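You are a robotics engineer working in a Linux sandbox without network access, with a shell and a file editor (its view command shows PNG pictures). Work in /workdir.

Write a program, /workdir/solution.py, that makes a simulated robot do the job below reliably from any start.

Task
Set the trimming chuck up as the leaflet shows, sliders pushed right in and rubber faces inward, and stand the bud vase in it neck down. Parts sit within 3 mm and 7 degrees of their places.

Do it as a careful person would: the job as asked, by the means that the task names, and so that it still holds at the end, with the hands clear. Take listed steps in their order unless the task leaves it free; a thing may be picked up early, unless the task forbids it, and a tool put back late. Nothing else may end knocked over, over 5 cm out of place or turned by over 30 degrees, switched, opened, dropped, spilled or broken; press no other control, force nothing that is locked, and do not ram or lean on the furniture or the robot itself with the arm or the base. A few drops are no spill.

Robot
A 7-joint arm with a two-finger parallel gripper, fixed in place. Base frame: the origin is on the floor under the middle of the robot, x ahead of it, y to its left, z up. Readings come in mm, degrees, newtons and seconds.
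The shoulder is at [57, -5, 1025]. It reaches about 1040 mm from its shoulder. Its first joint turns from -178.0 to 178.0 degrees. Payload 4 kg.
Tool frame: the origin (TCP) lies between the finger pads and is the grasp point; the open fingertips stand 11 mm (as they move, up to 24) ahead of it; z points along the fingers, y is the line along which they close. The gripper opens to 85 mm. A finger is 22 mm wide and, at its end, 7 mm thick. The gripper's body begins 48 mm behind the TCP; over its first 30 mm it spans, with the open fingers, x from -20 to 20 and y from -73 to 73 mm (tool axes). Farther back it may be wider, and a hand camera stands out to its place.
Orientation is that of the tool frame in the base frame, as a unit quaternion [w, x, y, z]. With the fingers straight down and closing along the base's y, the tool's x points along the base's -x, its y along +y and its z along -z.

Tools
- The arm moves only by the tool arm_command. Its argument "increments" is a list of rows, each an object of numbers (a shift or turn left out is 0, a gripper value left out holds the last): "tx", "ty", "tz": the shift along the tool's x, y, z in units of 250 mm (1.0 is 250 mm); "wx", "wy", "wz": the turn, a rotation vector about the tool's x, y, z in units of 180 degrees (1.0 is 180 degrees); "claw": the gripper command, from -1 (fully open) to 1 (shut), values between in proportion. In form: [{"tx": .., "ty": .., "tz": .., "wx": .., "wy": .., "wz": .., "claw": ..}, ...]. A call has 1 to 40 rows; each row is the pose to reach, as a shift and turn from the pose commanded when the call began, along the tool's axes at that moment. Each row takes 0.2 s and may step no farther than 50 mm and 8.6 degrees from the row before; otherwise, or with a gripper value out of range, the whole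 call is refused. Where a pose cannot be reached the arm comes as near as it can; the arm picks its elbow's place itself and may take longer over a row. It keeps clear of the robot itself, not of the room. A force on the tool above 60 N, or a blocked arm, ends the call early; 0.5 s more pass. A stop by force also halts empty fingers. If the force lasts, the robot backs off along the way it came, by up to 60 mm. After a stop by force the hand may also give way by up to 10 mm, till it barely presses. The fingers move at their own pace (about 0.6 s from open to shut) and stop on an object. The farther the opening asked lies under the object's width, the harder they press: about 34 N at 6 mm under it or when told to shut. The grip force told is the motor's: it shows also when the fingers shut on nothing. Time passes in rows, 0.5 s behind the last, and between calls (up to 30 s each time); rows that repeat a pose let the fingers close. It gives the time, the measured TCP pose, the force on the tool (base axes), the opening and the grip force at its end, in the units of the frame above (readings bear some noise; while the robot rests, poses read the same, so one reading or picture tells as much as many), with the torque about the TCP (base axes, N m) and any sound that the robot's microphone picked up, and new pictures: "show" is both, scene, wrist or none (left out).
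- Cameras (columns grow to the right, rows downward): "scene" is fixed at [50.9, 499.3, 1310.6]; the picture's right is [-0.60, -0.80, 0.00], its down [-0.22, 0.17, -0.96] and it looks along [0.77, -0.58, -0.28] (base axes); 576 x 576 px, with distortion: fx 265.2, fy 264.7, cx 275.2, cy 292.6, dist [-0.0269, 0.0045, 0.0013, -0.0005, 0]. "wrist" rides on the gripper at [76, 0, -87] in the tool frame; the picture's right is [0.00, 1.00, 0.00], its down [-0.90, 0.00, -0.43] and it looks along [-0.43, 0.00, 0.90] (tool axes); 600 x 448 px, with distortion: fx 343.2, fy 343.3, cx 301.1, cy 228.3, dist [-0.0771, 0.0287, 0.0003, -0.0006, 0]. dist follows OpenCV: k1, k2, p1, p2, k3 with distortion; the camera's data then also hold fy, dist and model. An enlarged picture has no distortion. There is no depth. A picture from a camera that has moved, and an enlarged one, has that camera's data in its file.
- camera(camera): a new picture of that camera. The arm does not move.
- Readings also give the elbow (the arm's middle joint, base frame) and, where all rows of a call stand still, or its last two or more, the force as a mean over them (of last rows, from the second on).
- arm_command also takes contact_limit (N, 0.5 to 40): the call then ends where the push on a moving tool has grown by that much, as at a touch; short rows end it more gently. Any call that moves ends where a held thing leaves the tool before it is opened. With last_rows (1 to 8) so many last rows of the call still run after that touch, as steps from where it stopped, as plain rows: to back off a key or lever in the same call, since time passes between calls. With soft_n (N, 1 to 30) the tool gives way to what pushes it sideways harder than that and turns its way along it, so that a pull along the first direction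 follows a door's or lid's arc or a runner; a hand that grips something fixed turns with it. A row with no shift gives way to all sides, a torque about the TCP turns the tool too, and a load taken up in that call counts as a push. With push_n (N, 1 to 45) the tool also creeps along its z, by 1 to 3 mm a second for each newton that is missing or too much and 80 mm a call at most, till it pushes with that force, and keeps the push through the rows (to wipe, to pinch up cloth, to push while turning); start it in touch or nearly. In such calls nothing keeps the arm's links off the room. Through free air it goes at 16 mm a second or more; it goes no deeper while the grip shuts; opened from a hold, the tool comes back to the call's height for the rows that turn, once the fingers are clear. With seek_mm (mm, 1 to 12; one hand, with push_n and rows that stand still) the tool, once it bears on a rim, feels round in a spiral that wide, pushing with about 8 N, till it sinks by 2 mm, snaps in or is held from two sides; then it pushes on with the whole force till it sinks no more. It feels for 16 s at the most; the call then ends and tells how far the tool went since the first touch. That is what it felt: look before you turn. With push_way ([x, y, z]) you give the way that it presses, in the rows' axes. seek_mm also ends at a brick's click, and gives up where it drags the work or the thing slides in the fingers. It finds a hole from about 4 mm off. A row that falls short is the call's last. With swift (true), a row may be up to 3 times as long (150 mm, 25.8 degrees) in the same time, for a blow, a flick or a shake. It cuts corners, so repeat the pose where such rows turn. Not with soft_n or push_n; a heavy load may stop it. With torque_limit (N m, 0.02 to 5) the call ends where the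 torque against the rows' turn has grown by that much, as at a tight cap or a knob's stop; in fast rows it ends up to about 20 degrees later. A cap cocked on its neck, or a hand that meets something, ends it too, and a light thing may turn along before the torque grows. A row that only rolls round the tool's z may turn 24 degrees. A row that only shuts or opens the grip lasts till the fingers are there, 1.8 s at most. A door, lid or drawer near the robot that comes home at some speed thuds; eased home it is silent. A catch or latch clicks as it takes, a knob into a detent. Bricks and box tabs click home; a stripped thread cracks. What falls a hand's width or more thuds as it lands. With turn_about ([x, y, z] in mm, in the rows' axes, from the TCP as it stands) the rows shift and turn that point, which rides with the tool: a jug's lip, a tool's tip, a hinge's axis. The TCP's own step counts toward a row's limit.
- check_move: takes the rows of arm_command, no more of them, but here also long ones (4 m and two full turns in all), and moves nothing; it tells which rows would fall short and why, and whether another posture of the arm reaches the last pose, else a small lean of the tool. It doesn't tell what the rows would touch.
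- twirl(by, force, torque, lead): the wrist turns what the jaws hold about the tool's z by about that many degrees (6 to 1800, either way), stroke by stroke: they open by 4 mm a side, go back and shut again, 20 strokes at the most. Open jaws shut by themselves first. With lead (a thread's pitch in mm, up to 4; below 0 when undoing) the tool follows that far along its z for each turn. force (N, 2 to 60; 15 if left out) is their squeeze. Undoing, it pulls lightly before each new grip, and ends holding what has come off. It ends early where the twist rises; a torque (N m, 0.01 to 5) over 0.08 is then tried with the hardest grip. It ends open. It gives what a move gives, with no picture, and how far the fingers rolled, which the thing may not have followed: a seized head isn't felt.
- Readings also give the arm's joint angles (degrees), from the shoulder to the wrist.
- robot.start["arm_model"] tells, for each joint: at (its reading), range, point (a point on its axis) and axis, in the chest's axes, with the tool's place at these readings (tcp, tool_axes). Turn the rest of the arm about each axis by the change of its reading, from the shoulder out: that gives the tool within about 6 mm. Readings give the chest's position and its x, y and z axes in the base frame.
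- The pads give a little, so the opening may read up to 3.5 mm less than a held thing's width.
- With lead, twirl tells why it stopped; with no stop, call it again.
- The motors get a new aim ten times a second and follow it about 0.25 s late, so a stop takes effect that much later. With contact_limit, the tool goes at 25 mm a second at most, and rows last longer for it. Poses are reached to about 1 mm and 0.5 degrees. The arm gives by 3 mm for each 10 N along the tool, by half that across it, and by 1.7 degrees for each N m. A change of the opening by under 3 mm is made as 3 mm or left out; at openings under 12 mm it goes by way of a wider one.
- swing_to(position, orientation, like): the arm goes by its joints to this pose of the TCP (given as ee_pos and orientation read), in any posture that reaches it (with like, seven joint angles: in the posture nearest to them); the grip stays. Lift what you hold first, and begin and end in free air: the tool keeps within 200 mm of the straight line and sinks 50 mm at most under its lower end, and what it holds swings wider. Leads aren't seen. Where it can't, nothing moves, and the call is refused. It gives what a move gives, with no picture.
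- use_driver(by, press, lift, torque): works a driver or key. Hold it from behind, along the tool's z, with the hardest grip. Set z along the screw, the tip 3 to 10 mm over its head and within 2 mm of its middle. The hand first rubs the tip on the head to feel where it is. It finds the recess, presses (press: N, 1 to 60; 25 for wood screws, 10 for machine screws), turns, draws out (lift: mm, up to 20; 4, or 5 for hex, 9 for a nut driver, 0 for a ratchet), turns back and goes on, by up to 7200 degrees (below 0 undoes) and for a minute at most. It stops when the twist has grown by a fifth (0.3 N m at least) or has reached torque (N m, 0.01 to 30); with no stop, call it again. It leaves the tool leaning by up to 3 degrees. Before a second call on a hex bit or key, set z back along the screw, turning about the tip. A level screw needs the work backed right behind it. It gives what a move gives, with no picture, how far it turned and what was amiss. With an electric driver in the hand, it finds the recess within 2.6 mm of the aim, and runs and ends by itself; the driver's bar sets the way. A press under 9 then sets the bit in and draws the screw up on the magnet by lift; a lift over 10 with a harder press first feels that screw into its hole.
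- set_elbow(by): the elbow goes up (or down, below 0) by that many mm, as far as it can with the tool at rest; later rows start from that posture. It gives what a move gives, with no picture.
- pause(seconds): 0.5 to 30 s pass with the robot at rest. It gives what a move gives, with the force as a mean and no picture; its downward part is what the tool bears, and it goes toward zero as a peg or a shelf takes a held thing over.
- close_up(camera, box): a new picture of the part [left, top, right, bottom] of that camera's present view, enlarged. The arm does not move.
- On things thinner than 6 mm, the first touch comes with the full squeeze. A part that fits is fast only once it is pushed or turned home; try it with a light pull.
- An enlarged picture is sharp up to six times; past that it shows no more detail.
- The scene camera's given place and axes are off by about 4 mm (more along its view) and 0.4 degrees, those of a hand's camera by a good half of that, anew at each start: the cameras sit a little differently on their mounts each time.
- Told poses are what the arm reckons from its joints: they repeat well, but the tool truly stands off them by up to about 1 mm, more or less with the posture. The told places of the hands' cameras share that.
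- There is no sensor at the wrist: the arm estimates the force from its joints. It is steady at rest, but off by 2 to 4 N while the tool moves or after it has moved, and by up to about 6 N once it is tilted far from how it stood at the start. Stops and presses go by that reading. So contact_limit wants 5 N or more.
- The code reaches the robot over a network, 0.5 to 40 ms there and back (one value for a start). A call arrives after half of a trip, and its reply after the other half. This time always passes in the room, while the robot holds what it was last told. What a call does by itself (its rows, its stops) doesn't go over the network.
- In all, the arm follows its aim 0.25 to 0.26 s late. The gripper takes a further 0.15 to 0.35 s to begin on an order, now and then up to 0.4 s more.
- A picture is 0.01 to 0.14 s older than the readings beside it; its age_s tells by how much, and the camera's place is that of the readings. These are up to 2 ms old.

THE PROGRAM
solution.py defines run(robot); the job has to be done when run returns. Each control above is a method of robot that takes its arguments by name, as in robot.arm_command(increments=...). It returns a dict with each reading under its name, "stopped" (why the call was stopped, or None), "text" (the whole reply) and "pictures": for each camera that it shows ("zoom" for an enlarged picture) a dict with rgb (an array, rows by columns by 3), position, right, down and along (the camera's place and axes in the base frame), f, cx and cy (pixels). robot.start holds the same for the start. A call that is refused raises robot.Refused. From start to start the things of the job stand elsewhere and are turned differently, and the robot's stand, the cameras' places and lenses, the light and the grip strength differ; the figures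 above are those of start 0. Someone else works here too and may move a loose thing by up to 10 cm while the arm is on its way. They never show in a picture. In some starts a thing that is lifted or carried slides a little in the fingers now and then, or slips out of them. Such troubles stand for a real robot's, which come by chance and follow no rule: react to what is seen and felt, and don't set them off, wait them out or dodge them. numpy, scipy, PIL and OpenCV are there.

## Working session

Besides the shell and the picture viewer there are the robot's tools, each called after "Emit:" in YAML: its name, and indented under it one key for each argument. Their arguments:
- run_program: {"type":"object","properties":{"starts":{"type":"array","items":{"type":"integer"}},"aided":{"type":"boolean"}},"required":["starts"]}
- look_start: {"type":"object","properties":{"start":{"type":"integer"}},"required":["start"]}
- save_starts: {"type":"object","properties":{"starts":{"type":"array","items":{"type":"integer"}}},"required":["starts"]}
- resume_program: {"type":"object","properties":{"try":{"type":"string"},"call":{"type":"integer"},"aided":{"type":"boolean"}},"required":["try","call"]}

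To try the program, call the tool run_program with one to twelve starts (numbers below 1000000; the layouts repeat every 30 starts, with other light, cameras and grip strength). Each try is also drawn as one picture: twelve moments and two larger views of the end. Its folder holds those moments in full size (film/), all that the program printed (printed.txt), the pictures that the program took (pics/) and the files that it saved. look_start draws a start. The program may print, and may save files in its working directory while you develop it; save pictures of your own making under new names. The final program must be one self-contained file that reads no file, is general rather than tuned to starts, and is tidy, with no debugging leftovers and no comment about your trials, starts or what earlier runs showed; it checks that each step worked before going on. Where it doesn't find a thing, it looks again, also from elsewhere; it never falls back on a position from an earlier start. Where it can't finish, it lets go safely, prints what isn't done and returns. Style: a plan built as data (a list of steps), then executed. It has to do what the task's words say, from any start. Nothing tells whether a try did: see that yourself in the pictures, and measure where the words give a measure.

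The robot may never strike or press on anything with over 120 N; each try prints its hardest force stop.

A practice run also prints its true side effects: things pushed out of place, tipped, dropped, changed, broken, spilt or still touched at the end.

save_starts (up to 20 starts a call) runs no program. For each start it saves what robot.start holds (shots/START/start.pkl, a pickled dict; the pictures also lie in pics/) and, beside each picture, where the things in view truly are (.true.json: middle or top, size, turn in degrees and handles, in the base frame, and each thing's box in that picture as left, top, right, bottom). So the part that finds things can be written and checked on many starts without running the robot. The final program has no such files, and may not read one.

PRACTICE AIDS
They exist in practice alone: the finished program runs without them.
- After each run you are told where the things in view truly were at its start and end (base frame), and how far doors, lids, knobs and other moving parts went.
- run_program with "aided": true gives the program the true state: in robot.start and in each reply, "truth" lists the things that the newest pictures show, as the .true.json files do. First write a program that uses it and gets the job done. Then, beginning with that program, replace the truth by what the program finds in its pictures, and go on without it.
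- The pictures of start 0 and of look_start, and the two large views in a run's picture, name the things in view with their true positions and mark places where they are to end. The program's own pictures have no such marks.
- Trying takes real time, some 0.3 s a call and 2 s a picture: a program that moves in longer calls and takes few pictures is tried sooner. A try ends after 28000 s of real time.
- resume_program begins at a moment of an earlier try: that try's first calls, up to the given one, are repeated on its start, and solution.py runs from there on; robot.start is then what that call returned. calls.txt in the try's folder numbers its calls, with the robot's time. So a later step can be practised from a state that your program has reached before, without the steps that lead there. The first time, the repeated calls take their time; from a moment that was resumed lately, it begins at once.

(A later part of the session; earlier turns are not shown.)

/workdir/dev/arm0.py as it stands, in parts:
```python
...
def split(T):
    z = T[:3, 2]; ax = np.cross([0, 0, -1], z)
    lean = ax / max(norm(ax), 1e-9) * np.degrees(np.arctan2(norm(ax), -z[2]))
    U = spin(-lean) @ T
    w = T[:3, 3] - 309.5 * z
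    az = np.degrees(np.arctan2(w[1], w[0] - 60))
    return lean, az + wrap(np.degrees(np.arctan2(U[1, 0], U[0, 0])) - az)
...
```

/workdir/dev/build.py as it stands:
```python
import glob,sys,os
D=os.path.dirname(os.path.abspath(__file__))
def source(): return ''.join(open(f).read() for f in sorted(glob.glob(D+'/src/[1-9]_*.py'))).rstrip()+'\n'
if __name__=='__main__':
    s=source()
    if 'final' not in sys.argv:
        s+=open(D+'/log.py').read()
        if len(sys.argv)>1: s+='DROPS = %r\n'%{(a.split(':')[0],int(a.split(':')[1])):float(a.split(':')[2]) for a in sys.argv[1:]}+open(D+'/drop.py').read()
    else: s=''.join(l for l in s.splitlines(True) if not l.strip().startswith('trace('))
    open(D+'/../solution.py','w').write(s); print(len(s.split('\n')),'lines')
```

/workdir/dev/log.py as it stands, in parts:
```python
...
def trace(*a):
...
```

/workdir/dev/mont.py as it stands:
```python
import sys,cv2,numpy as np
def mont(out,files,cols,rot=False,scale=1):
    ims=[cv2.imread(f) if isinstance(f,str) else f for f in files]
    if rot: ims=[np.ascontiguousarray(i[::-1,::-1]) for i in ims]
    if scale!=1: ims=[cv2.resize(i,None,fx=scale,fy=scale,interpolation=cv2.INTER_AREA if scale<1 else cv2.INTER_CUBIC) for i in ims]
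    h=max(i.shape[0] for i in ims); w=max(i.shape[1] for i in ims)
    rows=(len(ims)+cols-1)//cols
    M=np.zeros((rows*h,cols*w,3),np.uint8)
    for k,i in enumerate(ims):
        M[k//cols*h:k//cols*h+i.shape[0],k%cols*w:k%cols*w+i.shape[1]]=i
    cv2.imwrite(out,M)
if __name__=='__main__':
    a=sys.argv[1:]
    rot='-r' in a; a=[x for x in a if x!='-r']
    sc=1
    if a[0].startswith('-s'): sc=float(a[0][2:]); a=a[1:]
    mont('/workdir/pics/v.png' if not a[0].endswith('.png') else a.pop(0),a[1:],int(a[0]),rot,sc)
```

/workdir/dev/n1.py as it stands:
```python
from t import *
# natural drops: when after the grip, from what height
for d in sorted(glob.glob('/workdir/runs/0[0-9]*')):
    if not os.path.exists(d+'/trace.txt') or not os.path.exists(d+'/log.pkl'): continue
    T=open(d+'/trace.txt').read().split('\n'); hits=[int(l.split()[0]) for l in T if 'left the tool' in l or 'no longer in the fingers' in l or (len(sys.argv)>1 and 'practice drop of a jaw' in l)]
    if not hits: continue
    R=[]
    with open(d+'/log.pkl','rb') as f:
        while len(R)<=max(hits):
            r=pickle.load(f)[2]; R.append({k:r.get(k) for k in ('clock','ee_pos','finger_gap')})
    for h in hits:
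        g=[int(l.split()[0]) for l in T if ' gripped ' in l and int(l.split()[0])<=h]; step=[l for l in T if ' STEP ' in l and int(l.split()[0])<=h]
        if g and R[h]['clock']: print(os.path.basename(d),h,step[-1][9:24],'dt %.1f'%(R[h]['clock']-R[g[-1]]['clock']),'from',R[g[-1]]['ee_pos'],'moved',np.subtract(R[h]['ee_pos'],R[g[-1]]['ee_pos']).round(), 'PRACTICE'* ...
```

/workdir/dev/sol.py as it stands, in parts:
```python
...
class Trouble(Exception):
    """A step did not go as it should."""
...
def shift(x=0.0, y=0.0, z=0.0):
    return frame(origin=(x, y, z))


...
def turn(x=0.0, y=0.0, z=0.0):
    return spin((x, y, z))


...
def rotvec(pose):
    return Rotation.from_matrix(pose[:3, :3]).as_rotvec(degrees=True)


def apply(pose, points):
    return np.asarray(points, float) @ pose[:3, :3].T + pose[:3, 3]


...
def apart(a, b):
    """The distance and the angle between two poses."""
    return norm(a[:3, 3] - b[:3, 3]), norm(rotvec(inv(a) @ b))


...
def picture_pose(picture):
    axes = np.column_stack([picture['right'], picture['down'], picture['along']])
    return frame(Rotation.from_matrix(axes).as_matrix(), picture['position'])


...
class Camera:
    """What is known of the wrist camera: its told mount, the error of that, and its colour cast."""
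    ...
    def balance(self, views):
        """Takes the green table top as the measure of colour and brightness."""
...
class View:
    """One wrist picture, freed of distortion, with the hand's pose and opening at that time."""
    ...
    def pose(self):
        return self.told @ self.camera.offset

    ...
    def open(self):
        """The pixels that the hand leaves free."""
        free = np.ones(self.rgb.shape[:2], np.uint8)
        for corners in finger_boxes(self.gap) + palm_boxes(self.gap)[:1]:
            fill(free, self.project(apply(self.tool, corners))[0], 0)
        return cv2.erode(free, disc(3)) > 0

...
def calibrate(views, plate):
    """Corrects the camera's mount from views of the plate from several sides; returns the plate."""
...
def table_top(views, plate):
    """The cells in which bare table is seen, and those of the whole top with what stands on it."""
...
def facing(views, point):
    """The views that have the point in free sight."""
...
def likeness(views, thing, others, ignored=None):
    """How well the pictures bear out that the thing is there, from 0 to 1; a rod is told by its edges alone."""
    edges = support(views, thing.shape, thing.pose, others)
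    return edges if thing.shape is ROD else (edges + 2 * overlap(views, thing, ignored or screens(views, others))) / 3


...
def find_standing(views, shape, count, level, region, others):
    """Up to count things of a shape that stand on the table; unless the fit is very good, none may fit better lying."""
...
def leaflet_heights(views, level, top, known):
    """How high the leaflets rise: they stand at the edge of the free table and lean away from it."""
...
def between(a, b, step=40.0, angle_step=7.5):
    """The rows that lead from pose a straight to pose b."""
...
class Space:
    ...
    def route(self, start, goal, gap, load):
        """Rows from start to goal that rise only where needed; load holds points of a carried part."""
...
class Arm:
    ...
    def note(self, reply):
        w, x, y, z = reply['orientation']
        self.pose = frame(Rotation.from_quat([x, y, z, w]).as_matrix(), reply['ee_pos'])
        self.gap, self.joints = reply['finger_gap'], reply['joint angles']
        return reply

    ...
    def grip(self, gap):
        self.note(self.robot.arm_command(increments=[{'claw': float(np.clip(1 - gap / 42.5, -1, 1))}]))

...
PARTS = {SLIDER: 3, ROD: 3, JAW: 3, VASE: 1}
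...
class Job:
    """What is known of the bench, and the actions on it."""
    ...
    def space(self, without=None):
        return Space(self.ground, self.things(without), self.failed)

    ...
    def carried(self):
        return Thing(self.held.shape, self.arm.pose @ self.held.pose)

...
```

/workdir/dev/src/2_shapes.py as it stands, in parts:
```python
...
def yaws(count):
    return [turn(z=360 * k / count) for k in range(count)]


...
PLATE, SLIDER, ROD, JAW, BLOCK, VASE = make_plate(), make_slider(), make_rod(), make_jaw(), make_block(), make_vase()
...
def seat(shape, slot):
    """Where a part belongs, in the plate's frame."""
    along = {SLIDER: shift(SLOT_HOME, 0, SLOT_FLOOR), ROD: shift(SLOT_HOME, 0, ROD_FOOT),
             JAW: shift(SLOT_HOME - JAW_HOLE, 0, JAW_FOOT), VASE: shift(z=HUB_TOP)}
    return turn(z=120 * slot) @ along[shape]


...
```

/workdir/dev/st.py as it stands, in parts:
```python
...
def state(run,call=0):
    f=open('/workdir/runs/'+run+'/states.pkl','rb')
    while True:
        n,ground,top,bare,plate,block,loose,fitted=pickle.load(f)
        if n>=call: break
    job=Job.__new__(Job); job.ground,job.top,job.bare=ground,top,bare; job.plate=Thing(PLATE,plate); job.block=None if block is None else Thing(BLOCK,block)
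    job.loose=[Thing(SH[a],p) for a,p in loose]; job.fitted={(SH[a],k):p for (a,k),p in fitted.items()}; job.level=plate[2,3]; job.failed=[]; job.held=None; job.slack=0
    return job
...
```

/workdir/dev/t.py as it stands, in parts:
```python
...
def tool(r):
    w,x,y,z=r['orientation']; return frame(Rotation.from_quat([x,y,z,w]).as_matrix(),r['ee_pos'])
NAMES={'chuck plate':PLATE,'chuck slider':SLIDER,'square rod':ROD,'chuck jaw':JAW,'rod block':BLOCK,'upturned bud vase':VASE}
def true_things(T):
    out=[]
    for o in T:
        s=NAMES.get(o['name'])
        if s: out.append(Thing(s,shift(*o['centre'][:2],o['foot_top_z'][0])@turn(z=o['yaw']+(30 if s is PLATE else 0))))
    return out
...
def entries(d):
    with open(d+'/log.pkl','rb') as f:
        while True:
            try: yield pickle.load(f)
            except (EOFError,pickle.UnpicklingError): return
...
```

```bash
cd /workdir/dev; export OMP_NUM_THREADS=1 OPENBLAS_NUM_THREADS=1; cat > fs.py <<'E'
from t import *
from multiprocessing import Pool
sol.trace=lambda *a:None; cv2.setNumThreads(1)
def first_views(d):
    V=[]
    for i,(n,kw,r) in enumerate(entries(d)):
        if i==0: cam=Camera(inv(tool(r))@picture_pose(r['pictures']['wrist']))
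        if 'ee_pos' in r: last=r
        if n not in('camera','close_up'): continue
        p=dict(r['pictures']['wrist' if n=='camera' else 'zoom']); p['rgb']=cv2.imdecode(p['rgb'],1)
        v=View(p,tool(last),last['finger_gap'],cam); v.truth=r.get('truth'); v.call=i; v.zoom=n=='close_up'; V.append(v)
        if len(V)==10: break
    cam.balance(V[:6]); pl=[t for t in true_things(V[7].truth) if t.shape is PLATE][0]; pl=calibrate(V,calibrate(V,pl))
    T=list({(o['name'],*np.round(o['centre'])):o for v in V for o in v.truth}.values())
    return V,pl,T
def one(d):
    V,pl,T=first_views(d); level=pl.pose[2,3]; bare,top=table_top(V[:6],pl); region=top&(leaflet_heights(V[:6],level,top,[])==0); out=[]; t0=time.time(); known=[pl]
    for s in (SLIDER,JAW,VASE):
        F=find_standing(V[:6],s,PARTS[s],level,region,known); known+=F
        for th in F:
            o=min((o for o in T if NAMES.get(o['name']) is s),key=lambda o:norm(o['centre']-th.middle))
            out.append('%s%.2f/%.0f%s'%(s.name[0],likeness(facing(V[:6],th.middle),th,[pl]),norm(o['centre']-th.middle),'' if th.upright and o['tilt']<3 else '!!t%d'%o['tilt']))
    return os.path.basename(d),len(out),' '.join(out),'%.0fs'%(time.time()-t0)
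if __name__=='__main__':
    for r in Pool(2).imap(one,sorted(sum((glob.glob('/workdir/runs/'+a+'*') for a in sys.argv[1:]),[]))): print(*r,flush=True)
E
time python3 fs.py 033 035 036 040
```

```text
033_start120 7 s0.86/2 s0.85/2 s0.84/2 j0.90/2 j0.86/2 j0.84/2 v0.87/3 4s
033_start121 7 s0.82/1 s0.82/1 s0.82/1 j0.88/1 j0.86/1 j0.85/1 v0.89/1 6s
033_start122 7 s0.85/2 s0.80/1 s0.76/2 j0.87/1 j0.86/1 j0.84/1 v0.89/1 4s
033_start123 7 s0.86/2 s0.84/2 s0.83/2 j0.88/1 j0.87/2 j0.82/2 v0.82/1 5s
033_start124 7 s0.86/1 s0.85/1 s0.83/1 j0.87/1 j0.84/1 j0.82/1 v0.90/1 6s
033_start125 7 s0.86/1 s0.84/0 s0.84/1 j0.87/1 j0.87/1 j0.84/1 v0.87/2 5s
033_start126 7 s0.85/2 s0.83/1 s0.82/1 j0.86/2 j0.85/2 j0.84/2 v0.88/2 6s
033_start127 7 s0.84/2 s0.82/2 s0.80/2 j0.87/2 j0.85/2 j0.82/2 v0.86/1 6s
033_start128 7 s0.85/1 s0.84/1 s0.83/0 j0.87/1 j0.85/2 j0.83/2 v0.89/0 3s
033_start129 7 s0.86/2 s0.83/3 s0.83/2 j0.89/2 j0.88/2 j0.86/2 v0.85/2 3s
033_start130 7 s0.85/1 s0.85/1 s0.84/0 j0.86/1 j0.85/1 j0.84/1 v0.87/1 4s
033_start131 7 s0.83/2 s0.82/2 s0.81/2 j0.88/2 j0.86/2 j0.85/2 v0.82/1 5s
035_start132 7 s0.83/1 s0.83/1 s0.82/1 j0.88/1 j0.86/1 j0.85/1 v0.84/0 4s
035_start133 7 s0.86/1 s0.83/2 s0.82/2 j0.86/2 j0.85/1 j0.83/1 v0.87/1 6s
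035_start134 7 s0.83/2 s0.83/2 s0.82/2 j0.86/2 j0.86/2 j0.86/2 v0.88/3 4s
035_start135 7 s0.86/1 s0.83/1 s0.79/1 j0.88/1 j0.87/1 j0.86/1 v0.90/1 3s
035_start136 7 s0.85/1 s0.84/1 s0.82/1 j0.90/1 j0.90/1 j0.87/1 v0.89/1 3s
035_start137 7 s0.84/1 s0.84/1 s0.83/0 j0.86/1 j0.85/1 j0.79/1 v0.88/0 6s
035_start138 7 s0.83/2 s0.83/1 s0.81/2 j0.86/2 j0.84/2 j0.84/2 v0.89/2 7s
035_start139 7 s0.85/1 s0.83/1 s0.82/0 j0.87/1 j0.87/1 j0.83/1 v0.87/1 5s
035_start140 7 s0.85/1 s0.82/0 s0.82/1 j0.87/1 j0.87/0 j0.85/1 v0.86/1 4s
035_start141 7 s0.84/1 s0.83/1 s0.79/1 j0.86/1 j0.84/1 j0.83/1 v0.87/1 6s
035_start142 7 s0.84/0 s0.83/1 s0.82/1 j0.87/1 j0.86/0 j0.85/1 v0.91/1 4s
035_start143 7 s0.86/1 s0.83/1 s0.83/1 j0.86/1 j0.86/1 j0.86/0 v0.85/1 4s
036_start142 7 s0.84/1 s0.83/1 s0.82/2 j0.86/1 j0.86/2 j0.86/2 v0.91/2 4s
036_start144 7 s0.81/0 s0.81/0 s0.80/1 j0.85/0 j0.84/2 j0.82/1 v0.85/0 7s
036_start145 7 s0.87/2 s0.84/2 s0.84/2 j0.89/2 j0.87/2 j0.86/2 v0.90/2 3s
036_start146 7 s0.82/2 s0.81/2 s0.80/3 j0.85/2 j0.84/3 j0.83/2 v0.85/3 7s
036_start147 7 s0.84/2 s0.83/2 s0.82/2 j0.87/3 j0.86/2 j0.85/2 v0.87/2 4s
036_start148 7 s0.84/1 s0.82/1 s0.81/1 j0.86/1 j0.86/1 j0.83/1 v0.84/1 6s
036_start149 7 s0.86/1 s0.85/1 s0.81/1 j0.89/1 j0.87/1 j0.83/1 v0.86/0 3s
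036_start150 7 s0.85/1 s0.83/1 s0.80/2 j0.89/1 j0.86/1 j0.85/1 v0.86/2 4s
036_start151 7 s0.81/1 s0.82/1 s0.81/0 j0.83/1 j0.82/1 j0.80/1 v0.88/1 8s
036_start152 7 s0.84/1 s0.81/2 s0.79/2 j0.87/2 j0.84/2 j0.84/1 v0.88/1 5s
036_start153 7 s0.84/2 s0.82/1 s0.80/2 j0.85/1 j0.85/2 j0.83/1 v0.86/1 5s
036_start154 7 s0.86/1 s0.86/1 s0.84/1 j0.87/1 j0.86/1 j0.84/1 v0.90/1 4s
040_start209 2 j0.00/692!!t6 v0.85/1 4s
real	2m10.006s
user	4m8.702s
sys	0m0.439s
```

```bash
cd /workdir/dev; export OMP_NUM_THREADS=1 OPENBLAS_NUM_THREADS=1; cat drop.py; python3 n1.py 2>&1 | grep -v PRACTICE | tail -32
```

```text
# ---- development: lets go of some parts in mid-carry, to practise the recovery
_travel = Job.travel
_seen = {}
def _dropping(self, goal):
    if self.held:
        name = self.held.shape.name; _seen[name] = _seen.get(name, 0) + 1
        share = DROPS.get((name, _seen[name]))
        if share is not None:
            load = apply(self.held.pose, np.vstack([self.held.shape.corners, self.held.shape.points[::4]]))
            rows = self.space().route(self.arm.aim, goal, self.arm.gap, load)
            way = np.array([norm((r[:3, 3] - goal[:3, 3])[:2]) for r in rows])
            n = int(np.argmin(abs(way - (1 - share) * way[0]))) + 1
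            self.arm.follow(rows[:n]); self.arm.grip(min(85, self.width + 8)); self.arm.grip(0)
            raise Trouble('practice drop of a ' + name)
    return _travel(self, goal)
Job.travel = _dropping
_push = Job.push_home
def _short(self, slot):
    if ('short', slot + 1) in DROPS and not _seen.get(('short', slot)):
        _seen['short', slot] = 1
        out = (self.plate.pose @ seat(SLIDER, slot))[:3, 0]
        self.arm.go(shift(z=1) @ self.arm.aim); return self.arm.feel(-out * DROPS['short', slot + 1], 8)
    return _push(self, slot)
Job.push_home = _short
017_start6 155 put a jaw on ro dt 3.8 from [684.9, 333.7, 769.9] moved [ -88. -148.  127.] 
017_start7 34 push slider 1 r dt 4.6 from [366.2, 376.3, 783.5] moved [ 278. -194.   47.] 
017_start7 83 push slider 1 r dt 3.1 from [571.4, 381.3, 783.8] moved [ 100. -217.   46.] 
017_start8 169 put a jaw on ro dt 2.7 from [561.9, 378.2, 771.5] moved [ 32. -41.  97.] 
018_start28 53 push slider 2 r dt 1.6 from [577.1, 383.3, 782.2] moved [-0. -7. 55.] 
018_start7 109 push slider 3 r dt 3.1 from [587.2, 453.5, 784.1] moved [ -51. -179.   69.] 
019_start18 33 push slider 1 r dt 1.2 from [475.4, 344.3, 782.1] moved [-0.  0. 56.] 
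019_start18 218 stand the vase  dt 1.5 from [723.6, -64.2, 850.7] moved [ 0.  0. 55.] 
021_start0 344 stand a rod in  dt 0.8 from [659.8, -108.6, 769.4] moved [-1.  0. 50.] 
021_start19 236 stand a rod in  dt 0.8 from [474.4, -240.3, 776.7] moved [ 1. -0. 51.] 
021_start19 424 stand a rod in  dt 0.8 from [473.9, -232.9, 774.0] moved [ 1. -0. 52.] 
021_start22 716 put a jaw on ro dt 4.6 from [672.6, 401.4, 770.2] moved [-44. -91. 128.] 
030_start14 90 push slider 2 r dt 1.2 from [713.1, 281.6, 786.1] moved [-0. -0. 54.] 
030_start14 755 stand the vase  dt 1.5 from [473.1, -204.1, 779.3] moved [ 1.  0. 63.] 
032_start10 35 push slider 1 r dt 2.3 from [613.1, 204.8, 783.5] moved [ 24. -53.  53.] 
032_start4 35 push slider 1 r dt 2.6 from [447.8, 388.2, 783.5] moved [145. -85.  50.] 
033_start125 35 push slider 1 r dt 1.1 from [556.0, 250.7, 783.4] moved [ 0. -0. 54.] 
033_start131 192 put a jaw on ro dt 7.8 from [796.6, 297.5, 767.9] moved [-289. -329.  124.] 
034_start131 192 put a jaw on ro dt 2.9 from [796.5, 296.7, 768.1] moved [-14. -16. 143.] 
035_start139 37 push slider 1 r dt 3.0 from [534.7, 176.7, 783.1] moved [  45. -154.   50.] 
035_start139 180 stand a rod in  dt 4.3 from [426.6, -205.6, 816.0] moved [153. 254.  90.] 
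035_start142 178 put a jaw on ro dt 2.0 from [673.4, 400.5, 770.0] moved [ -0.   0. 128.] 
035_start142 243 stand the vase  dt 1.3 from [559.1, -97.2, 850.1] moved [-0.  0. 55.] 
036_start142 35 push slider 1 r dt 1.2 from [443.6, 335.9, 781.9] moved [-0.  0. 40.] 
036_start142 93 push slider 2 r dt 1.2 from [685.2, 309.3, 781.4] moved [ 1.  0. 41.] 
036_start144 179 put a jaw on ro dt 1.1 from [441.8, 105.7, 770.8] moved [-0.  0. 40.] 
036_start144 228 put a jaw on ro dt 1.2 from [766.1, 240.9, 770.0] moved [ 0.  0. 39.] 
036_start152 54 push slider 2 r dt 2.7 from [695.6, 415.0, 786.0] moved [ -83. -174.   40.] 
```

```bash
cd /workdir/dev; cat > drop2.py <<'E'

# ---- development: opens the fingers at random in mid-carry, to practise the recovery
_travel = Job.travel
_dice, _count = [], [0]
def _dropping(self, goal):
    if self.held:
        if not _dice: _dice.append(np.random.default_rng(int(_ROBOT.start['pictures']['wrist']['rgb'].sum()) % 100000))
        d = _dice[0]
        if d.random() < CHANCE and _count[0] < MOST:
            _count[0] += 1; name = self.held.shape.name
            load = apply(self.held.pose, np.vstack([self.held.shape.corners, self.held.shape.points[::4]]))
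            poses = self.space().route(self.arm.aim, goal, self.arm.gap, load)
            poses = [row for a, b in zip([self.arm.aim] + poses, poses) for row in between(a, b, 45, 8)][:40]
            n = int(d.integers(max(1, min(len(poses) - 1, 16)))); poses = poses[:n + 3]
            steps = [inv(self.arm.aim) @ pose for pose in poses]
            rows = [dict(zip(('tx', 'ty', 'tz', 'wx', 'wy', 'wz'), np.r_[s[:3, 3] / 250, rotvec(s) / 180].tolist())) for s in steps]
            rows[n]['claw'] = float(1 - (self.width + 8) / 42.5)
            self.arm.note(self.arm.robot.arm_command(increments=rows)); self.arm.aim = self.arm.pose; self.arm.grip(0)
            trace('dropped at row', n, self.carried().middle)
            raise Trouble('practice drop %d of a %s' % (_count[0], name))
    return _travel(self, goal)
Job.travel = _dropping
E
python3 - <<'E'
s=open('build.py').read()
s=s.replace("""        if len(sys.argv)>1: s+=""","""        if sys.argv[1:2]==['random']: s+='CHANCE, MOST = %s, %s\\n'%tuple(sys.argv[2:4])+open(D+'/drop2.py').read()
        elif len(sys.argv)>1: s+=""")
open('build.py','w').write(s)
E
python3 build.py random 0.3 4
```

```text
1882 lines
```

Emit:
run_program:
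  starts: [160,161,162,163,164,165,166,167]
  aided: true

```text
start 160: the program ran to its end; ended at 683 s after 408 calls; force stops 0; side effects: none; picture: runs/041_start160/film.png
truly, at the start (base frame, mm): chuck plate middle [691.0, 9.0, 753.0], turned -87.0 degrees; chuck slider middle [500.0, 130.0, 758.0], turned -119.0 degrees; square rod middle [508.0, -51.0, 781.0], turned -84.0 degrees; chuck jaw middle [480.0, 13.0, 754.0], turned 81.0 degrees; chuck slider middle [613.0, 206.0, 758.0], turned -28.0 degrees; square rod middle [512.0, -87.0, 781.0], turned -84.0 degrees; chuck jaw middle [561.0, 248.0, 754.0], turned -84.0 degrees; chuck slider middle [700.0, 168.0, 758.0], turned 49.0 degrees; square rod middle [516.0, -123.0, 781.0], turned -84.0 degrees; chuck jaw middle [765.0, 268.0, 754.0], turned 111.0 degrees; upturned bud vase middle [694.0, -183.0, 793.0], turned -96.0 degrees; rod block middle [512.0, -87.0, 752.0], turned -84.0 degrees; bisque collar middle [647.0, -208.0, 755.0], turned -61.0 degrees
truly, at the end (base frame, mm): chuck plate middle [691.0, 9.0, 753.0], turned -87.0 degrees; chuck slider middle [721.0, -39.0, 770.0], turned -58.0 degrees; square rod middle [635.0, 5.0, 803.0], turned -87.0 degrees; chuck jaw middle [716.0, -31.0, 836.0], turned -58.0 degrees; chuck slider middle [717.0, 58.0, 770.0], turned 63.0 degrees; chuck jaw middle [713.0, 51.0, 836.0], turned 63.0 degrees; chuck slider middle [635.0, 5.0, 770.0], turned 3.0 degrees; square rod middle [721.0, -39.0, 803.0], turned -58.0 degrees; chuck jaw middle [644.0, 6.0, 836.0], turned -177.0 degrees; upturned bud vase middle [691.0, 9.0, 820.0], turned -67.0 degrees; leaflet middle [929.0, 28.0, 873.0], turned -91.0 degrees; rod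 block middle [511.0, -87.0, 752.0], turned -84.0 degrees; bisque collar middle [647.0, -208.0, 755.0], turned -61.0 degrees
Trouble: practice drop 1 of a slider.
Trouble: practice drop 2 of a slider.
Trouble: practice drop 3 of a slider.
Trouble: practice drop 4 of a slider.
Done: the chuck is set up and the vase stands in it.

start 161: the program ran to its end; ended at 788 s after 464 calls; force stops 0; side effects: none; picture: runs/041_start161/film.png
truly, at the start (base frame, mm): chuck plate middle [675.0, 58.0, 753.0], turned -86.0 degrees; chuck slider middle [538.0, 233.0, 758.0], turned -101.0 degrees; square rod middle [552.0, -143.0, 781.0], turned -93.0 degrees; chuck jaw middle [510.0, 80.0, 754.0], turned 71.0 degrees; chuck slider middle [620.0, 212.0, 758.0], turned 88.0 degrees; square rod middle [550.0, -179.0, 781.0], turned -93.0 degrees; chuck jaw middle [650.0, 274.0, 754.0], turned -92.0 degrees; chuck slider middle [707.0, 221.0, 758.0], turned 139.0 degrees; square rod middle [548.0, -215.0, 781.0], turned -93.0 degrees; chuck jaw middle [805.0, 305.0, 754.0], turned -143.0 degrees; upturned bud vase middle [774.0, -193.0, 793.0], turned -132.0 degrees; rod block middle [550.0, -179.0, 752.0], turned -93.0 degrees; red thumb nut middle [610.0, -415.0, 876.0], turned -90.0 degrees; bisque collar middle [734.0, -155.0, 755.0], turned -88.0 degrees; torn screen middle [700.0, -320.0, 760.0], turned -90.0 degrees; brush bridge middle [610.0, -500.0, 853.0], turned -90.0 degrees
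truly, at the end (base frame, mm): chuck plate middle [675.0, 58.0, 753.0], turned -86.0 degrees; chuck slider middle [707.0, 11.0, 770.0], turned 124.0 degrees; chuck jaw middle [697.0, 98.0, 836.0], turned 64.0 degrees; chuck slider middle [701.0, 108.0, 770.0], turned 64.0 degrees; square rod middle [619.0, 54.0, 803.0], turned -86.0 degrees; chuck jaw middle [628.0, 54.0, 836.0], turned -176.0 degrees; chuck slider middle [619.0, 54.0, 770.0], turned -176.0 degrees; square rod middle [701.0, 107.0, 803.0], turned -26.0 degrees; chuck jaw middle [702.0, 19.0, 836.0], turned -56.0 degrees; upturned bud vase middle [675.0, 57.0, 820.0], turned -128.0 degrees; leaflet middle [925.0, 55.0, 873.0], turned -90.0 degrees; bisque collar middle [734.0, -155.0, 755.0], turned -88.0 degrees; rod block middle [550.0, -179.0, 752.0], turned -93.0 degrees
Trouble: practice drop 1 of a slider.
Trouble: stopped in row 4: the held thing left the tool; the commanded pose is now the measured one.
Trouble: practice drop 2 of a slider.
Trouble: practice drop 3 of a slider.
Trouble: practice drop 4 of a slider.
Done: the chuck is set up and the vase stands in it.

start 162: the program ran to its end; ended at 770 s after 427 calls; force stops 0; side effects: none; picture: runs/041_start162/film.png
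truly, at the start (base frame, mm): chuck plate middle [638.0, 55.0, 753.0], turned -93.0 degrees; chuck slider middle [586.0, 222.0, 758.0], turned -73.0 degrees; square rod middle [619.0, -136.0, 781.0], turned -95.0 degrees; chuck jaw middle [533.0, 315.0, 754.0], turned 142.0 degrees; chuck slider middle [660.0, 262.0, 758.0], turned 30.0 degrees; square rod middle [616.0, -172.0, 781.0], turned -95.0 degrees; chuck jaw middle [762.0, 285.0, 754.0], turned -41.0 degrees; chuck slider middle [728.0, 227.0, 758.0], turned 45.0 degrees; square rod middle [613.0, -208.0, 781.0], turned -95.0 degrees; chuck jaw middle [475.0, 192.0, 754.0], turned 127.0 degrees; upturned bud vase middle [760.0, -199.0, 793.0], turned 48.0 degrees; rod block middle [616.0, -172.0, 752.0], turned -95.0 degrees; bisque collar middle [695.0, -140.0, 755.0], turned -90.0 degrees; leaflet middle [924.0, 5.0, 873.0], turned -86.0 degrees; torn screen middle [700.0, -320.0, 760.0], turned -90.0 degrees
truly, at the end (base frame, mm): chuck plate middle [638.0, 55.0, 753.0], turned -93.0 degrees; chuck slider middle [582.0, 57.0, 770.0], turned 177.0 degrees; square rod middle [664.0, 6.0, 803.0], turned -63.0 degrees; chuck jaw middle [665.0, 94.0, 836.0], turned 57.0 degrees; chuck slider middle [669.0, 102.0, 770.0], turned 57.0 degrees; square rod middle [582.0, 57.0, 803.0], turned -93.0 degrees; chuck jaw middle [591.0, 56.0, 836.0], turned 177.0 degrees; chuck slider middle [664.0, 5.0, 770.0], turned -63.0 degrees; chuck jaw middle [660.0, 13.0, 836.0], turned -63.0 degrees; upturned bud vase middle [638.0, 55.0, 820.0], turned 50.0 degrees; bisque collar middle [695.0, -140.0, 755.0], turned -90.0 degrees; leaflet middle [924.0, 5.0, 873.0], turned -86.0 degrees; rod block middle [616.0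, -172.0, 752.0], turned -95.0 degrees
Trouble: practice drop 1 of a jaw.
Trouble: practice drop 2 of a jaw.
Trouble: practice drop 3 of a jaw.
Trouble: practice drop 4 of a jaw.
Done: the chuck is set up and the vase stands in it.

start 163: the program ran to its end; ended at 752 s after 438 calls; force stops 0; side effects: none; picture: runs/041_start163/film.png
truly, at the start (base frame, mm): chuck plate middle [637.0, 162.0, 753.0], turned -88.0 degrees; chuck slider middle [550.0, 340.0, 758.0], turned 43.0 degrees; square rod middle [493.0, -44.0, 781.0], turned -122.0 degrees; chuck jaw middle [434.0, 396.0, 754.0], turned 91.0 degrees; chuck slider middle [578.0, 406.0, 758.0], turned -47.0 degrees; square rod middle [474.0, -75.0, 781.0], turned -122.0 degrees; chuck jaw middle [487.0, 348.0, 754.0], turned -109.0 degrees; chuck slider middle [678.0, 415.0, 758.0], turned -160.0 degrees; square rod middle [455.0, -105.0, 781.0], turned -122.0 degrees; chuck jaw middle [692.0, 355.0, 754.0], turned 2.0 degrees; upturned bud vase middle [728.0, -46.0, 793.0], turned -119.0 degrees; red thumb nut middle [560.0, -315.0, 876.0], turned -90.0 degrees; brush bridge middle [560.0, -400.0, 853.0], turned -90.0 degrees; new screen middle [560.0, -400.0, 827.0], turned -90.0 degrees; red thumb nut middle [560.0, -485.0, 876.0], turned -90.0 degrees; strainer stand middle [560.0, -400.0, 811.0], turned -90.0 degrees
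truly, at the end (base frame, mm): chuck plate middle [637.0, 162.0, 753.0], turned -88.0 degrees; chuck slider middle [581.0, 161.0, 770.0], turned -178.0 degrees; chuck jaw middle [660.0, 204.0, 836.0], turned 62.0 degrees; chuck slider middle [667.0, 115.0, 770.0], turned -58.0 degrees; square rod middle [581.0, 161.0, 803.0], turned -88.0 degrees; chuck jaw middle [590.0, 162.0, 836.0], turned -178.0 degrees; chuck slider middle [664.0, 212.0, 770.0], turned -118.0 degrees; square rod middle [664.0, 212.0, 803.0], turned -118.0 degrees; chuck jaw middle [663.0, 122.0, 836.0], turned -58.0 degrees; upturned bud vase middle [637.0, 162.0, 820.0], turned -118.0 degrees; leaflet middle [875.0, 155.0, 873.0], turned -90.0 degrees; bisque collar middle [645.0, -40.0, 755.0], turned -90.0 degrees; rod block middle [473.0, -75.0, 752.0], turned -122.0 degrees
Trouble: practice drop 1 of a slider.
Trouble: practice drop 2 of a slider.
Trouble: practice drop 3 of a slider.
Trouble: practice drop 4 of a slider.
Done: the chuck is set up and the vase stands in it.

start 164: the program ran to its end; ended at 928 s after 510 calls; force stops 0; side effects: none; picture: runs/041_start164/film.png
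truly, at the start (base frame, mm): chuck plate middle [598.0, 100.0, 753.0], turned -91.0 degrees; chuck slider middle [480.0, 262.0, 758.0], turned -26.0 degrees; square rod middle [485.0, -68.0, 781.0], turned -97.0 degrees; chuck jaw middle [568.0, 355.0, 754.0], turned 118.0 degrees; chuck slider middle [618.0, 263.0, 758.0], turned -153.0 degrees; square rod middle [481.0, -104.0, 781.0], turned -97.0 degrees; chuck jaw middle [442.0, 122.0, 754.0], turned -111.0 degrees; chuck slider middle [714.0, 286.0, 758.0], turned 99.0 degrees; square rod middle [476.0, -140.0, 781.0], turned -97.0 degrees; chuck jaw middle [659.0, 361.0, 754.0], turned 52.0 degrees; upturned bud vase middle [726.0, -124.0, 793.0], turned 9.0 degrees
truly, at the end (base frame, mm): chuck plate middle [598.0, 100.0, 753.0], turned -91.0 degrees; chuck slider middle [626.0, 149.0, 770.0], turned 59.0 degrees; square rod middle [625.0, 51.0, 803.0], turned -61.0 degrees; chuck jaw middle [622.0, 140.0, 836.0], turned 59.0 degrees; chuck slider middle [626.0, 51.0, 770.0], turned 120.0 degrees; square rod middle [542.0, 100.0, 803.0], turned -91.0 degrees; chuck jaw middle [551.0, 100.0, 836.0], turned 179.0 degrees; chuck slider middle [542.0, 100.0, 770.0], turned 179.0 degrees; chuck jaw middle [621.0, 60.0, 836.0], turned -61.0 degrees; upturned bud vase middle [598.0, 100.0, 820.0], turned 12.0 degrees; bisque collar middle [645.0, -90.0, 755.0], turned -90.0 degrees; leaflet middle [875.0, 105.0, 873.0], turned -90.0 degrees; rod block middle [481.0, -104.0, 752.0], turned -97.0 degrees
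Trouble: practice drop 1 of a slider.
Trouble: practice drop 2 of a slider.
Trouble: practice drop 3 of a slider.
Trouble: the fingers missed the slider.
Trouble: the slider is no longer in the fingers.
Trouble: practice drop 4 of a slider.
Done: the chuck is set up and the vase stands in it.

start 165: the program ran to its end; ended at 1111 s after 556 calls; force stops 0; side effects: none; picture: runs/041_start165/film.png
truly, at the start (base frame, mm): chuck plate middle [665.0, 157.0, 753.0], turned -4.0 degrees; chuck slider middle [606.0, 415.0, 758.0], turned -163.0 degrees; square rod middle [488.0, -19.0, 781.0], turned -78.0 degrees; chuck jaw middle [461.0, 193.0, 754.0], turned 160.0 degrees; chuck slider middle [593.0, 344.0, 758.0], turned -10.0 degrees; square rod middle [496.0, -54.0, 781.0], turned -78.0 degrees; chuck jaw middle [765.0, 317.0, 754.0], turned 92.0 degrees; chuck slider middle [711.0, 406.0, 758.0], turned 25.0 degrees; square rod middle [503.0, -90.0, 781.0], turned -78.0 degrees; chuck jaw middle [537.0, 368.0, 754.0], turned 168.0 degrees; upturned bud vase middle [660.0, -44.0, 799.0], turned -93.0 degrees
truly, at the end (base frame, mm): chuck plate middle [665.0, 157.0, 753.0], turned -4.0 degrees; chuck slider middle [619.0, 188.0, 770.0], turned -34.0 degrees; square rod middle [662.0, 100.0, 803.0], turned -4.0 degrees; chuck jaw middle [627.0, 183.0, 836.0], turned 146.0 degrees; chuck slider middle [716.0, 180.0, 770.0], turned -154.0 degrees; square rod middle [620.0, 188.0, 803.0], turned -34.0 degrees; chuck jaw middle [663.0, 108.0, 836.0], turned -94.0 degrees; chuck slider middle [662.0, 100.0, 770.0], turned 86.0 degrees; square rod middle [716.0, 180.0, 803.0], turned -64.0 degrees; chuck jaw middle [707.0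, 175.0, 835.0], turned 26.0 degrees; upturned bud vase middle [665.0, 155.0, 820.0], turned -116.0 degrees; leaflet middle [925.0, 155.0, 873.0], turned -90.0 degrees; bisque collar middle [660.0, -44.0, 755.0], turned -93.0 degrees; rod block middle [495.0, -54.0, 752.0], turned -78.0 degrees
Trouble: practice drop 1 of a slider.
Trouble: practice drop 2 of a slider.
Trouble: practice drop 3 of a slider.
Trouble: practice drop 4 of a slider.
Trouble: the slider does not lie as it was seen.
Done: the chuck is set up and the vase stands in it.

start 166: the program ran to its end; ended at 770 s after 462 calls; force stops 0; side effects: none; picture: runs/041_start166/film.png
truly, at the start (base frame, mm): chuck plate middle [720.0, 205.0, 753.0], turned -90.0 degrees; chuck slider middle [532.0, 299.0, 758.0], turned -63.0 degrees; square rod middle [550.0, 101.0, 781.0], turned -80.0 degrees; chuck jaw middle [557.0, 227.0, 754.0], turned 148.0 degrees; chuck slider middle [598.0, 394.0, 758.0], turned 13.0 degrees; square rod middle [556.0, 66.0, 781.0], turned -80.0 degrees; chuck jaw middle [548.0, 171.0, 754.0], turned -140.0 degrees; chuck slider middle [819.0, 363.0, 758.0], turned -21.0 degrees; square rod middle [563.0, 30.0, 781.0], turned -80.0 degrees; chuck jaw middle [799.0, 424.0, 754.0], turned -82.0 degrees; upturned bud vase middle [779.0, -52.0, 793.0], turned -142.0 degrees; red thumb nut middle [660.0, -265.0, 876.0], turned -90.0 degrees; rod block middle [556.0, 66.0, 752.0], turned -80.0 degrees; brush bridge middle [660.0, -350.0, 853.0], turned -90.0 degrees; new screen middle [660.0, -350.0, 827.0], turned -90.0 degrees; torn screen middle [750.0, -170.0, 760.0], turned -90.0 degrees
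truly, at the end (base frame, mm): chuck plate middle [720.0, 205.0, 753.0], turned -90.0 degrees; chuck slider middle [748.0, 156.0, 770.0], turned 120.0 degrees; square rod middle [664.0, 206.0, 803.0], turned -90.0 degrees; chuck jaw middle [673.0, 206.0, 836.0], turned 180.0 degrees; chuck slider middle [748.0, 254.0, 770.0], turned 60.0 degrees; square rod middle [747.0, 253.0, 803.0], turned 60.0 degrees; chuck jaw middle [743.0, 245.0, 836.0], turned 60.0 degrees; chuck slider middle [664.0, 206.0, 770.0], turned 0.0 degrees; chuck jaw middle [743.0, 165.0, 836.0], turned -60.0 degrees; upturned bud vase middle [719.0, 205.0, 820.0], turned -136.0 degrees; leaflet middle [966.0, 213.0, 873.0], turned -91.0 degrees; bisque collar middle [745.0, 10.0, 755.0], turned -90.0 degrees; rod block middle [557.0, 66.0, 752.0], turned -80.0 degrees
Trouble: practice drop 1 of a slider.
Trouble: practice drop 2 of a slider.
Trouble: a slider was hemmed in and had to be drawn out.
Trouble: practice drop 3 of a rod.
Trouble: practice drop 4 of a jaw.
Done: the chuck is set up and the vase stands in it.

start 167: the program ran to its end; ended at 401 s after 278 calls; force stops 0; side effects: none; picture: runs/041_start167/film.png
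truly, at the start (base frame, mm): chuck plate middle [586.0, 103.0, 753.0], turned -90.0 degrees; chuck slider middle [521.0, 353.0, 758.0], turned 22.0 degrees; square rod middle [439.0, -110.0, 781.0], turned -65.0 degrees; chuck jaw middle [520.0, 265.0, 754.0], turned 90.0 degrees; chuck slider middle [605.0, 328.0, 758.0], turned 4.0 degrees; square rod middle [454.0, -143.0, 781.0], turned -65.0 degrees; chuck jaw middle [461.0, 275.0, 754.0], turned -74.0 degrees; chuck slider middle [594.0, 263.0, 758.0], turned 28.0 degrees; square rod middle [469.0, -175.0, 781.0], turned -65.0 degrees; chuck jaw middle [375.0, 137.0, 754.0], turned -61.0 degrees; upturned bud vase middle [697.0, -135.0, 793.0], turned -62.0 degrees; red thumb nut middle [510.0, -365.0, 876.0], turned -90.0 degrees; brush bridge middle [510.0, -450.0, 853.0], turned -90.0 degrees; new screen middle [510.0, -450.0, 827.0], turned -90.0 degrees; red thumb nut middle [510.0, -535.0, 876.0], turned -90.0 degrees; torn screen middle [600.0, -270.0, 760.0], turned -90.0 degrees
truly, at the end (base frame, mm): chuck plate middle [586.0, 103.0, 753.0], turned -90.0 degrees; chuck slider middle [529.0, 102.0, 770.0], turned 0.0 degrees; chuck jaw middle [609.0, 144.0, 836.0], turned 60.0 degrees; chuck slider middle [614.0, 53.0, 770.0], turned -60.0 degrees; square rod middle [614.0, 152.0, 803.0], turned 60.0 degrees; chuck jaw middle [540.0, 101.0, 835.0], turned 180.0 degrees; chuck slider middle [614.0, 152.0, 770.0], turned 60.0 degrees; square rod middle [530.0, 102.0, 803.0], turned 90.0 degrees; chuck jaw middle [610.0, 61.0, 836.0], turned -60.0 degrees; upturned bud vase middle [587.0, 102.0, 820.0], turned -60.0 degrees; leaflet middle [818.0, 153.0, 873.0], turned -90.0 degrees; bisque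 collar middle [595.0, -90.0, 755.0], turned -90.0 degrees; rod block middle [454.0, -143.0, 752.0], turned -64.0 degrees
Trouble: practice drop 1 of a rod.
Done: the chuck is set up and the vase stands in it.
```

```bash
cd /workdir; export OMP_NUM_THREADS=1 OPENBLAS_NUM_THREADS=1; python3 dev/ev.py 041; for s in 164 165 166; do echo == $s; grep -v "fallen\|inspect\|survey\|rods" runs/041_start$s/trace.txt | grep -B5 -A1 "TROUBLE [ta]" | cut -c1-200; done
```

```text
041_start160 409 s1.2/0 s1.1/0 s1.1/0 r1.2/1 r1.1/1 r1.1/1 j1.2/5 j0.8/4 j1.1/4 v0.0/0 | troubles 4
041_start161 465 s0.9/0 s1.5/0 s0.3/0 r0.9/2 r2.0/2 r0.3/0 j0.8/5 j3.3/5 j1.1/4 v1.0/0 | troubles 5
041_start162 428 s0.6/0 s0.5/0 s1.0/0 r1.1/1 r0.5/0 r1.0/1 j0.8/4 j1.5/4 j1.8/4 v0.0/0 | troubles 4
041_start163 439 s0.6/0 s0.9/0 s1.0/0 r1.4/0 r0.9/1 r1.0/0 j0.9/4 j0.6/5 j1.9/4 v0.0/0 | troubles 4
041_start164 511 s0.9/0 s1.3/0 s1.0/0 r0.3/2 r0.9/1 r1.0/1 j2.0/5 j1.4/4 j1.3/5 v0.0/0 | troubles 6
041_start165 557 s1.7/0 s0.6/0 s1.5/0 r1.7/2 r1.5/1 r1.5/1 j3.5/6 j2.0/5 j1.8/2 v2.0/0 | troubles 5
041_start166 463 s0.5/0 s0.5/0 s1.0/0 r0.5/178 r1.1/1 r1.0/1 j1.9/5 j1.9/5 j1.4/4 v1.0/0 | troubles 5
041_start167 279 s1.5/0 s0.5/0 s1.4/0 r1.5/1 r0.5/1 r1.0/178 j0.5/4 j1.2/5 j3.1/6 v1.4/0 | troubles 1
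== 164
153 closer 3 0.94 slider-true[-0.6 -0.1 0.1] t81/99
153 STEP push slider 1 right in
153 choose [539.4 243.8 758.3] cost 0.73 0.37 width 20 lean 15.00 None
156 look 0.84 slider-true[-1.0 -0.1 0.5] t0/0
159 gripped 0.00 [-0.6 -0.5 -0.2]
159 TROUBLE the fingers missed the slider
193 closer 3 0.91 slider-true[-0.5 -0.7 0.1] t81/99
--
226 STEP push slider 2 right in
226 choose [714.7 287.4 758.3] cost 1.02 0.38 width 20 lean 15.00 None
229 look 0.96 slider-true[-0.8 -0.1 0.7] t0/0
232 gripped 19.90 [-0.3 -0.2 -0.4]
233 ref 0.95 [1.1 0.4 0.0] 0.02 slider-true[-0.8 0.8 0.7] t0/1
234 TROUBLE the slider is no longer in the fingers
266 closer 3 0.95 slider-true[-0.4 -0.2 0.1] t81/99
== 165
327 choose [562.5 -187.5 752.8] cost 2.32 9.10 width 32 lean 105.00 [510.0 280.0 752.8]
331 look 0.98 slider-true[0.5 0.6 0.1] t81/99
334 gripped 32.00 [-0.3 -0.2 -0.3]
339 choose [510.0 280.0 752.8] cost 3.83 4.05 width 32 lean 45.00 [562.5 -187.5 758.1]
342 look 0.50 slider-true[7.9 -5.0 -0.2] t81/99
342 TROUBLE the slider does not lie as it was seen
379 closer 3 0.88 slider-true[0.1 -0.7 -0.2] t81/99
== 166
149 plate 0.88 [-0.1 -0.0 -0.3] 0.06
149 confirm 1 0.77 [0.3 -0.1 0.1] [0.0 -0.1 0.3] slider-true[-0.9 0.7 -0.4] t0/0
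149 STEP push slider 3 right in
149 way out inf None None
149 drag 0.46 [-11.3 64.0 0.0] [0.0 -0.0 -1.0]
154 TROUBLE a slider was hemmed in and had to be drawn out
179 STEP push slider 3 right in
```

```bash
cd /workdir/dev; export OMP_NUM_THREADS=1 OPENBLAS_NUM_THREADS=1; cat > ev2.py <<'E'
from t import *
import re
# last inspection (camera) beside the truth, in each seat's frame
rows=[]
for d in sorted(sum((glob.glob('/workdir/runs/'+a+'*') for a in sys.argv[1:]),[]),key=lambda d:(d.split('_start')[0],int(d.split('start')[1]))):
    L=open(d+'/trace.txt').read().strip().split('\n'); last=L[-1].split()[0]; M={}
    for l in L:
        w=l.replace('[','').replace(']','').split()
        if w[0]==last and w[1]=='inspect': M[w[2],int(w[3])]=np.array(w[5:11],float)
    R=[r.get('truth') for n,kw,r in entries(d)]; T=[]
    for t in [t for t in R if t][::-1][:4]:
        for o in t:
            if o['name'] in NAMES and not any(q['name']==o['name'] and norm(np.subtract(q['centre'],o['centre']))<9 for q in T): T.append(o)
    S=[];f=open(d+'/states.pkl','rb'); pose=pickle.load(f)[4]
    pl=[o for o in T if o['name']=='chuck plate'][0]; P=shift(*pl['centre'][:2],740)@turn(z=pl['yaw']+30); P=min((P@y for y in yaws(3)),key=lambda p:apart(p,pose)[1])
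    for k in range(3):
        row=[]
        for s in (SLIDER,ROD,JAW,VASE):
            g=P@seat(s,k); m=apply(g,s.middle); o=min([o for o in T if NAMES[o['name']] is s],key=lambda o:norm(o['centre']-m))
            v=M.get((s.name,k if s is not VASE else 0),np.full(6,np.nan))
            if s is VASE: v=np.r_[apply(turn(z=-120*k),v[:3]),v[3:]]
            row.append(np.r_[(o['centre']-m)@g[:3,:3],min(o['tilt'],180-o['tilt']),v])
        rows.append((os.path.basename(d),k,np.array(row)))
A=np.array([r[2] for r in rows])
for i,n in enumerate('slider rod jaw vase'.split()): print(n,'true mean',A[:,i,:4].mean(0),'sd',A[:,i,:4].std(0),'| seen mean',np.nanmean(A[:,i,4:],0),'sd',np.nanstd(A[:,i,4:],0))
print('jaw seen norms',np.sort(norm(A[:,2,4:7],axis=1))[-15:],'true',np.sort(norm(A[:,2,:3],axis=1))[-15:],len(A))
for n,k,r in rows:
    if norm(r[2,:3])>2.5 or norm(r[2,4:7])>2.5: print(n,k,'true s',r[0,:2],'r',r[1,[0,1,3]],'j',r[2,:4],'v',r[3,:2],'| seen s',r[0,4:6],'r',r[1,4:6],'j',r[2,4:],'v',r[3,4:6])
E
python3 ev2.py 033 035 036 041
```

```text
slider true mean [ 0.33 -0.02 -0.2   0.  ] sd [0.51 0.75 0.   0.  ] | seen mean [ 0.41  0.02  0.01  0.01 -0.   -0.08] sd [0.49 0.43 0.19 0.07 0.18 0.87]
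rod true mean [-0.69  0.31 -0.2   0.95] sd [7.18 4.28 0.   0.73] | seen mean [-0.2  -0.06  0.    0.06 -0.19  0.03] sd [0.42 0.41 0.   0.4  0.41 0.25]
jaw true mean [-1.48  0.27 -0.28  4.45] sd [5.99 3.58 0.26 0.72] | seen mean [-0.71 -0.06  0.4  -0.03 -4.04 -0.1 ] sd [0.67 0.65 0.36 0.64 0.52 0.36]
vase true mean [-0.    0.   -0.61  0.  ] sd [28.77 28.77  4.02  0.  ] | seen mean [ 0.    0.    0.51 -0.1  -0.13  0.  ] sd [0.71 0.71 0.55 0.22 0.14 0.  ]
jaw seen norms [1.96 1.97 1.98 1.99 1.99 1.99 2.01 2.08 2.17 2.26 2.4  2.53  nan  nan  nan] true [ 2.42  2.43  2.46  2.46  2.5   2.57  2.61  2.61  2.91  3.01  3.07  3.29  3.36  3.46 80.02] 132
033_start123 0 true s [ 0.94 -0.61] r [-0.43 -0.25  3.  ] j [-2.73 -0.42 -1.2   6.  ] v [-2.23 -0.13] | seen s [ 0.6 -0.5] r [-0.  -0.1] j [-2.4 -0.7  0.4 -0.6 -5.2  0.2] v [-1.9  0. ]
033_start131 0 true s [ 0.34 -1.45] r [-0.56 -1.89  3.  ] j [-2.84 -1.34 -1.2   6.  ] v [-182.2  -199.01] | seen s [nan nan] r [nan nan] j [nan nan nan nan nan nan] v [nan nan]
033_start131 1 true s [0.14 0.08] r [-0.85  0.15  2.  ] j [-2.9  -0.15 -0.2   5.  ] v [-81.25 257.29] | seen s [nan nan] r [nan nan] j [nan nan nan nan nan nan] v [nan nan]
033_start131 2 true s [0.86 0.25] r [1.42 1.08 0.  ] j [-69.42  39.78  -1.2    6.  ] v [263.45 -58.28] | seen s [nan nan] r [nan nan] j [nan nan nan nan nan nan] v [nan nan]
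035_start138 0 true s [-0.12 -1.53] r [-0.12 -1.53  2.  ] j [-1.97 -1.71 -0.2   5.  ] v [0. 0.] | seen s [ 1.  -0.7] r [ 0.2 -0.7] j [-0.9 -0.9  0.8 -0.5 -4.3 -0.2] v [ 0.5 -0.4]
036_start144 0 true s [ 1.48 -1.06] r [ 0.07 -0.92  3.  ] j [-1.92 -1.29 -1.2   6.  ] v [-0.78 -0.63] | seen s [ 0.7 -0.3] r [-0.7 -0.1] j [-2.  -0.1  0.2 -0.2 -4.8 -0.2] v [-1.2 -0.4]
036_start145 2 true s [ 1.7  -1.11] r [ 0.34 -1.5   2.  ] j [-1.08 -1.99 -1.2   6.  ] v [ 0.87 -0.48] | seen s [ 1.5 -0.4] r [-0.3  0.1] j [-1.  -1.2 -0.1  0.3 -4.5 -0.2] v [0.12 0.19]
036_start152 2 true s [-0.26  1.51] r [-0.26  1.51  1.  ] j [-1.18  2.2  -0.2   4.  ] v [ 0.34 -1.37] | seen s [ 0.6 -0.5] r [0.  0.1] j [-0.2  0.6  0.4  1.3 -3.9 -0.6] v [ 0.5  -1.67]
041_start161 0 true s [ 0.34 -1.45] r [-0.56 -1.89  2.  ] j [-2.4  -2.24 -0.2   5.  ] v [-0.9  -0.44] | seen s [ 1.2 -0.2] r [-0.6 -1. ] j [-1.8 -1.2  0.2 -0.8 -4.7  0.4] v [-1.   0.4]
041_start165 0 true s [-0.08 -1.68] r [-0.08 -1.68  2.  ] j [-2.36 -2.23 -1.2   6.  ] v [-0.88 -1.8 ] | seen s [ 0.8 -1. ] r [-0.9 -0.3] j [-1.5 -1.1 -0.3 -0.5 -5.2  0.1] v [-1.1 -1.4]
041_start167 1 true s [1. 1.] r [-0.  1.  2.] j [-2.   2.  -1.2  6. ] v [-1.  1.] | seen s [0.4 0.4] r [ 0.4 -0.3] j [-2.   1.3  0.3 -0.5 -4.6  0.1] v [-1.75 -0.03]
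```

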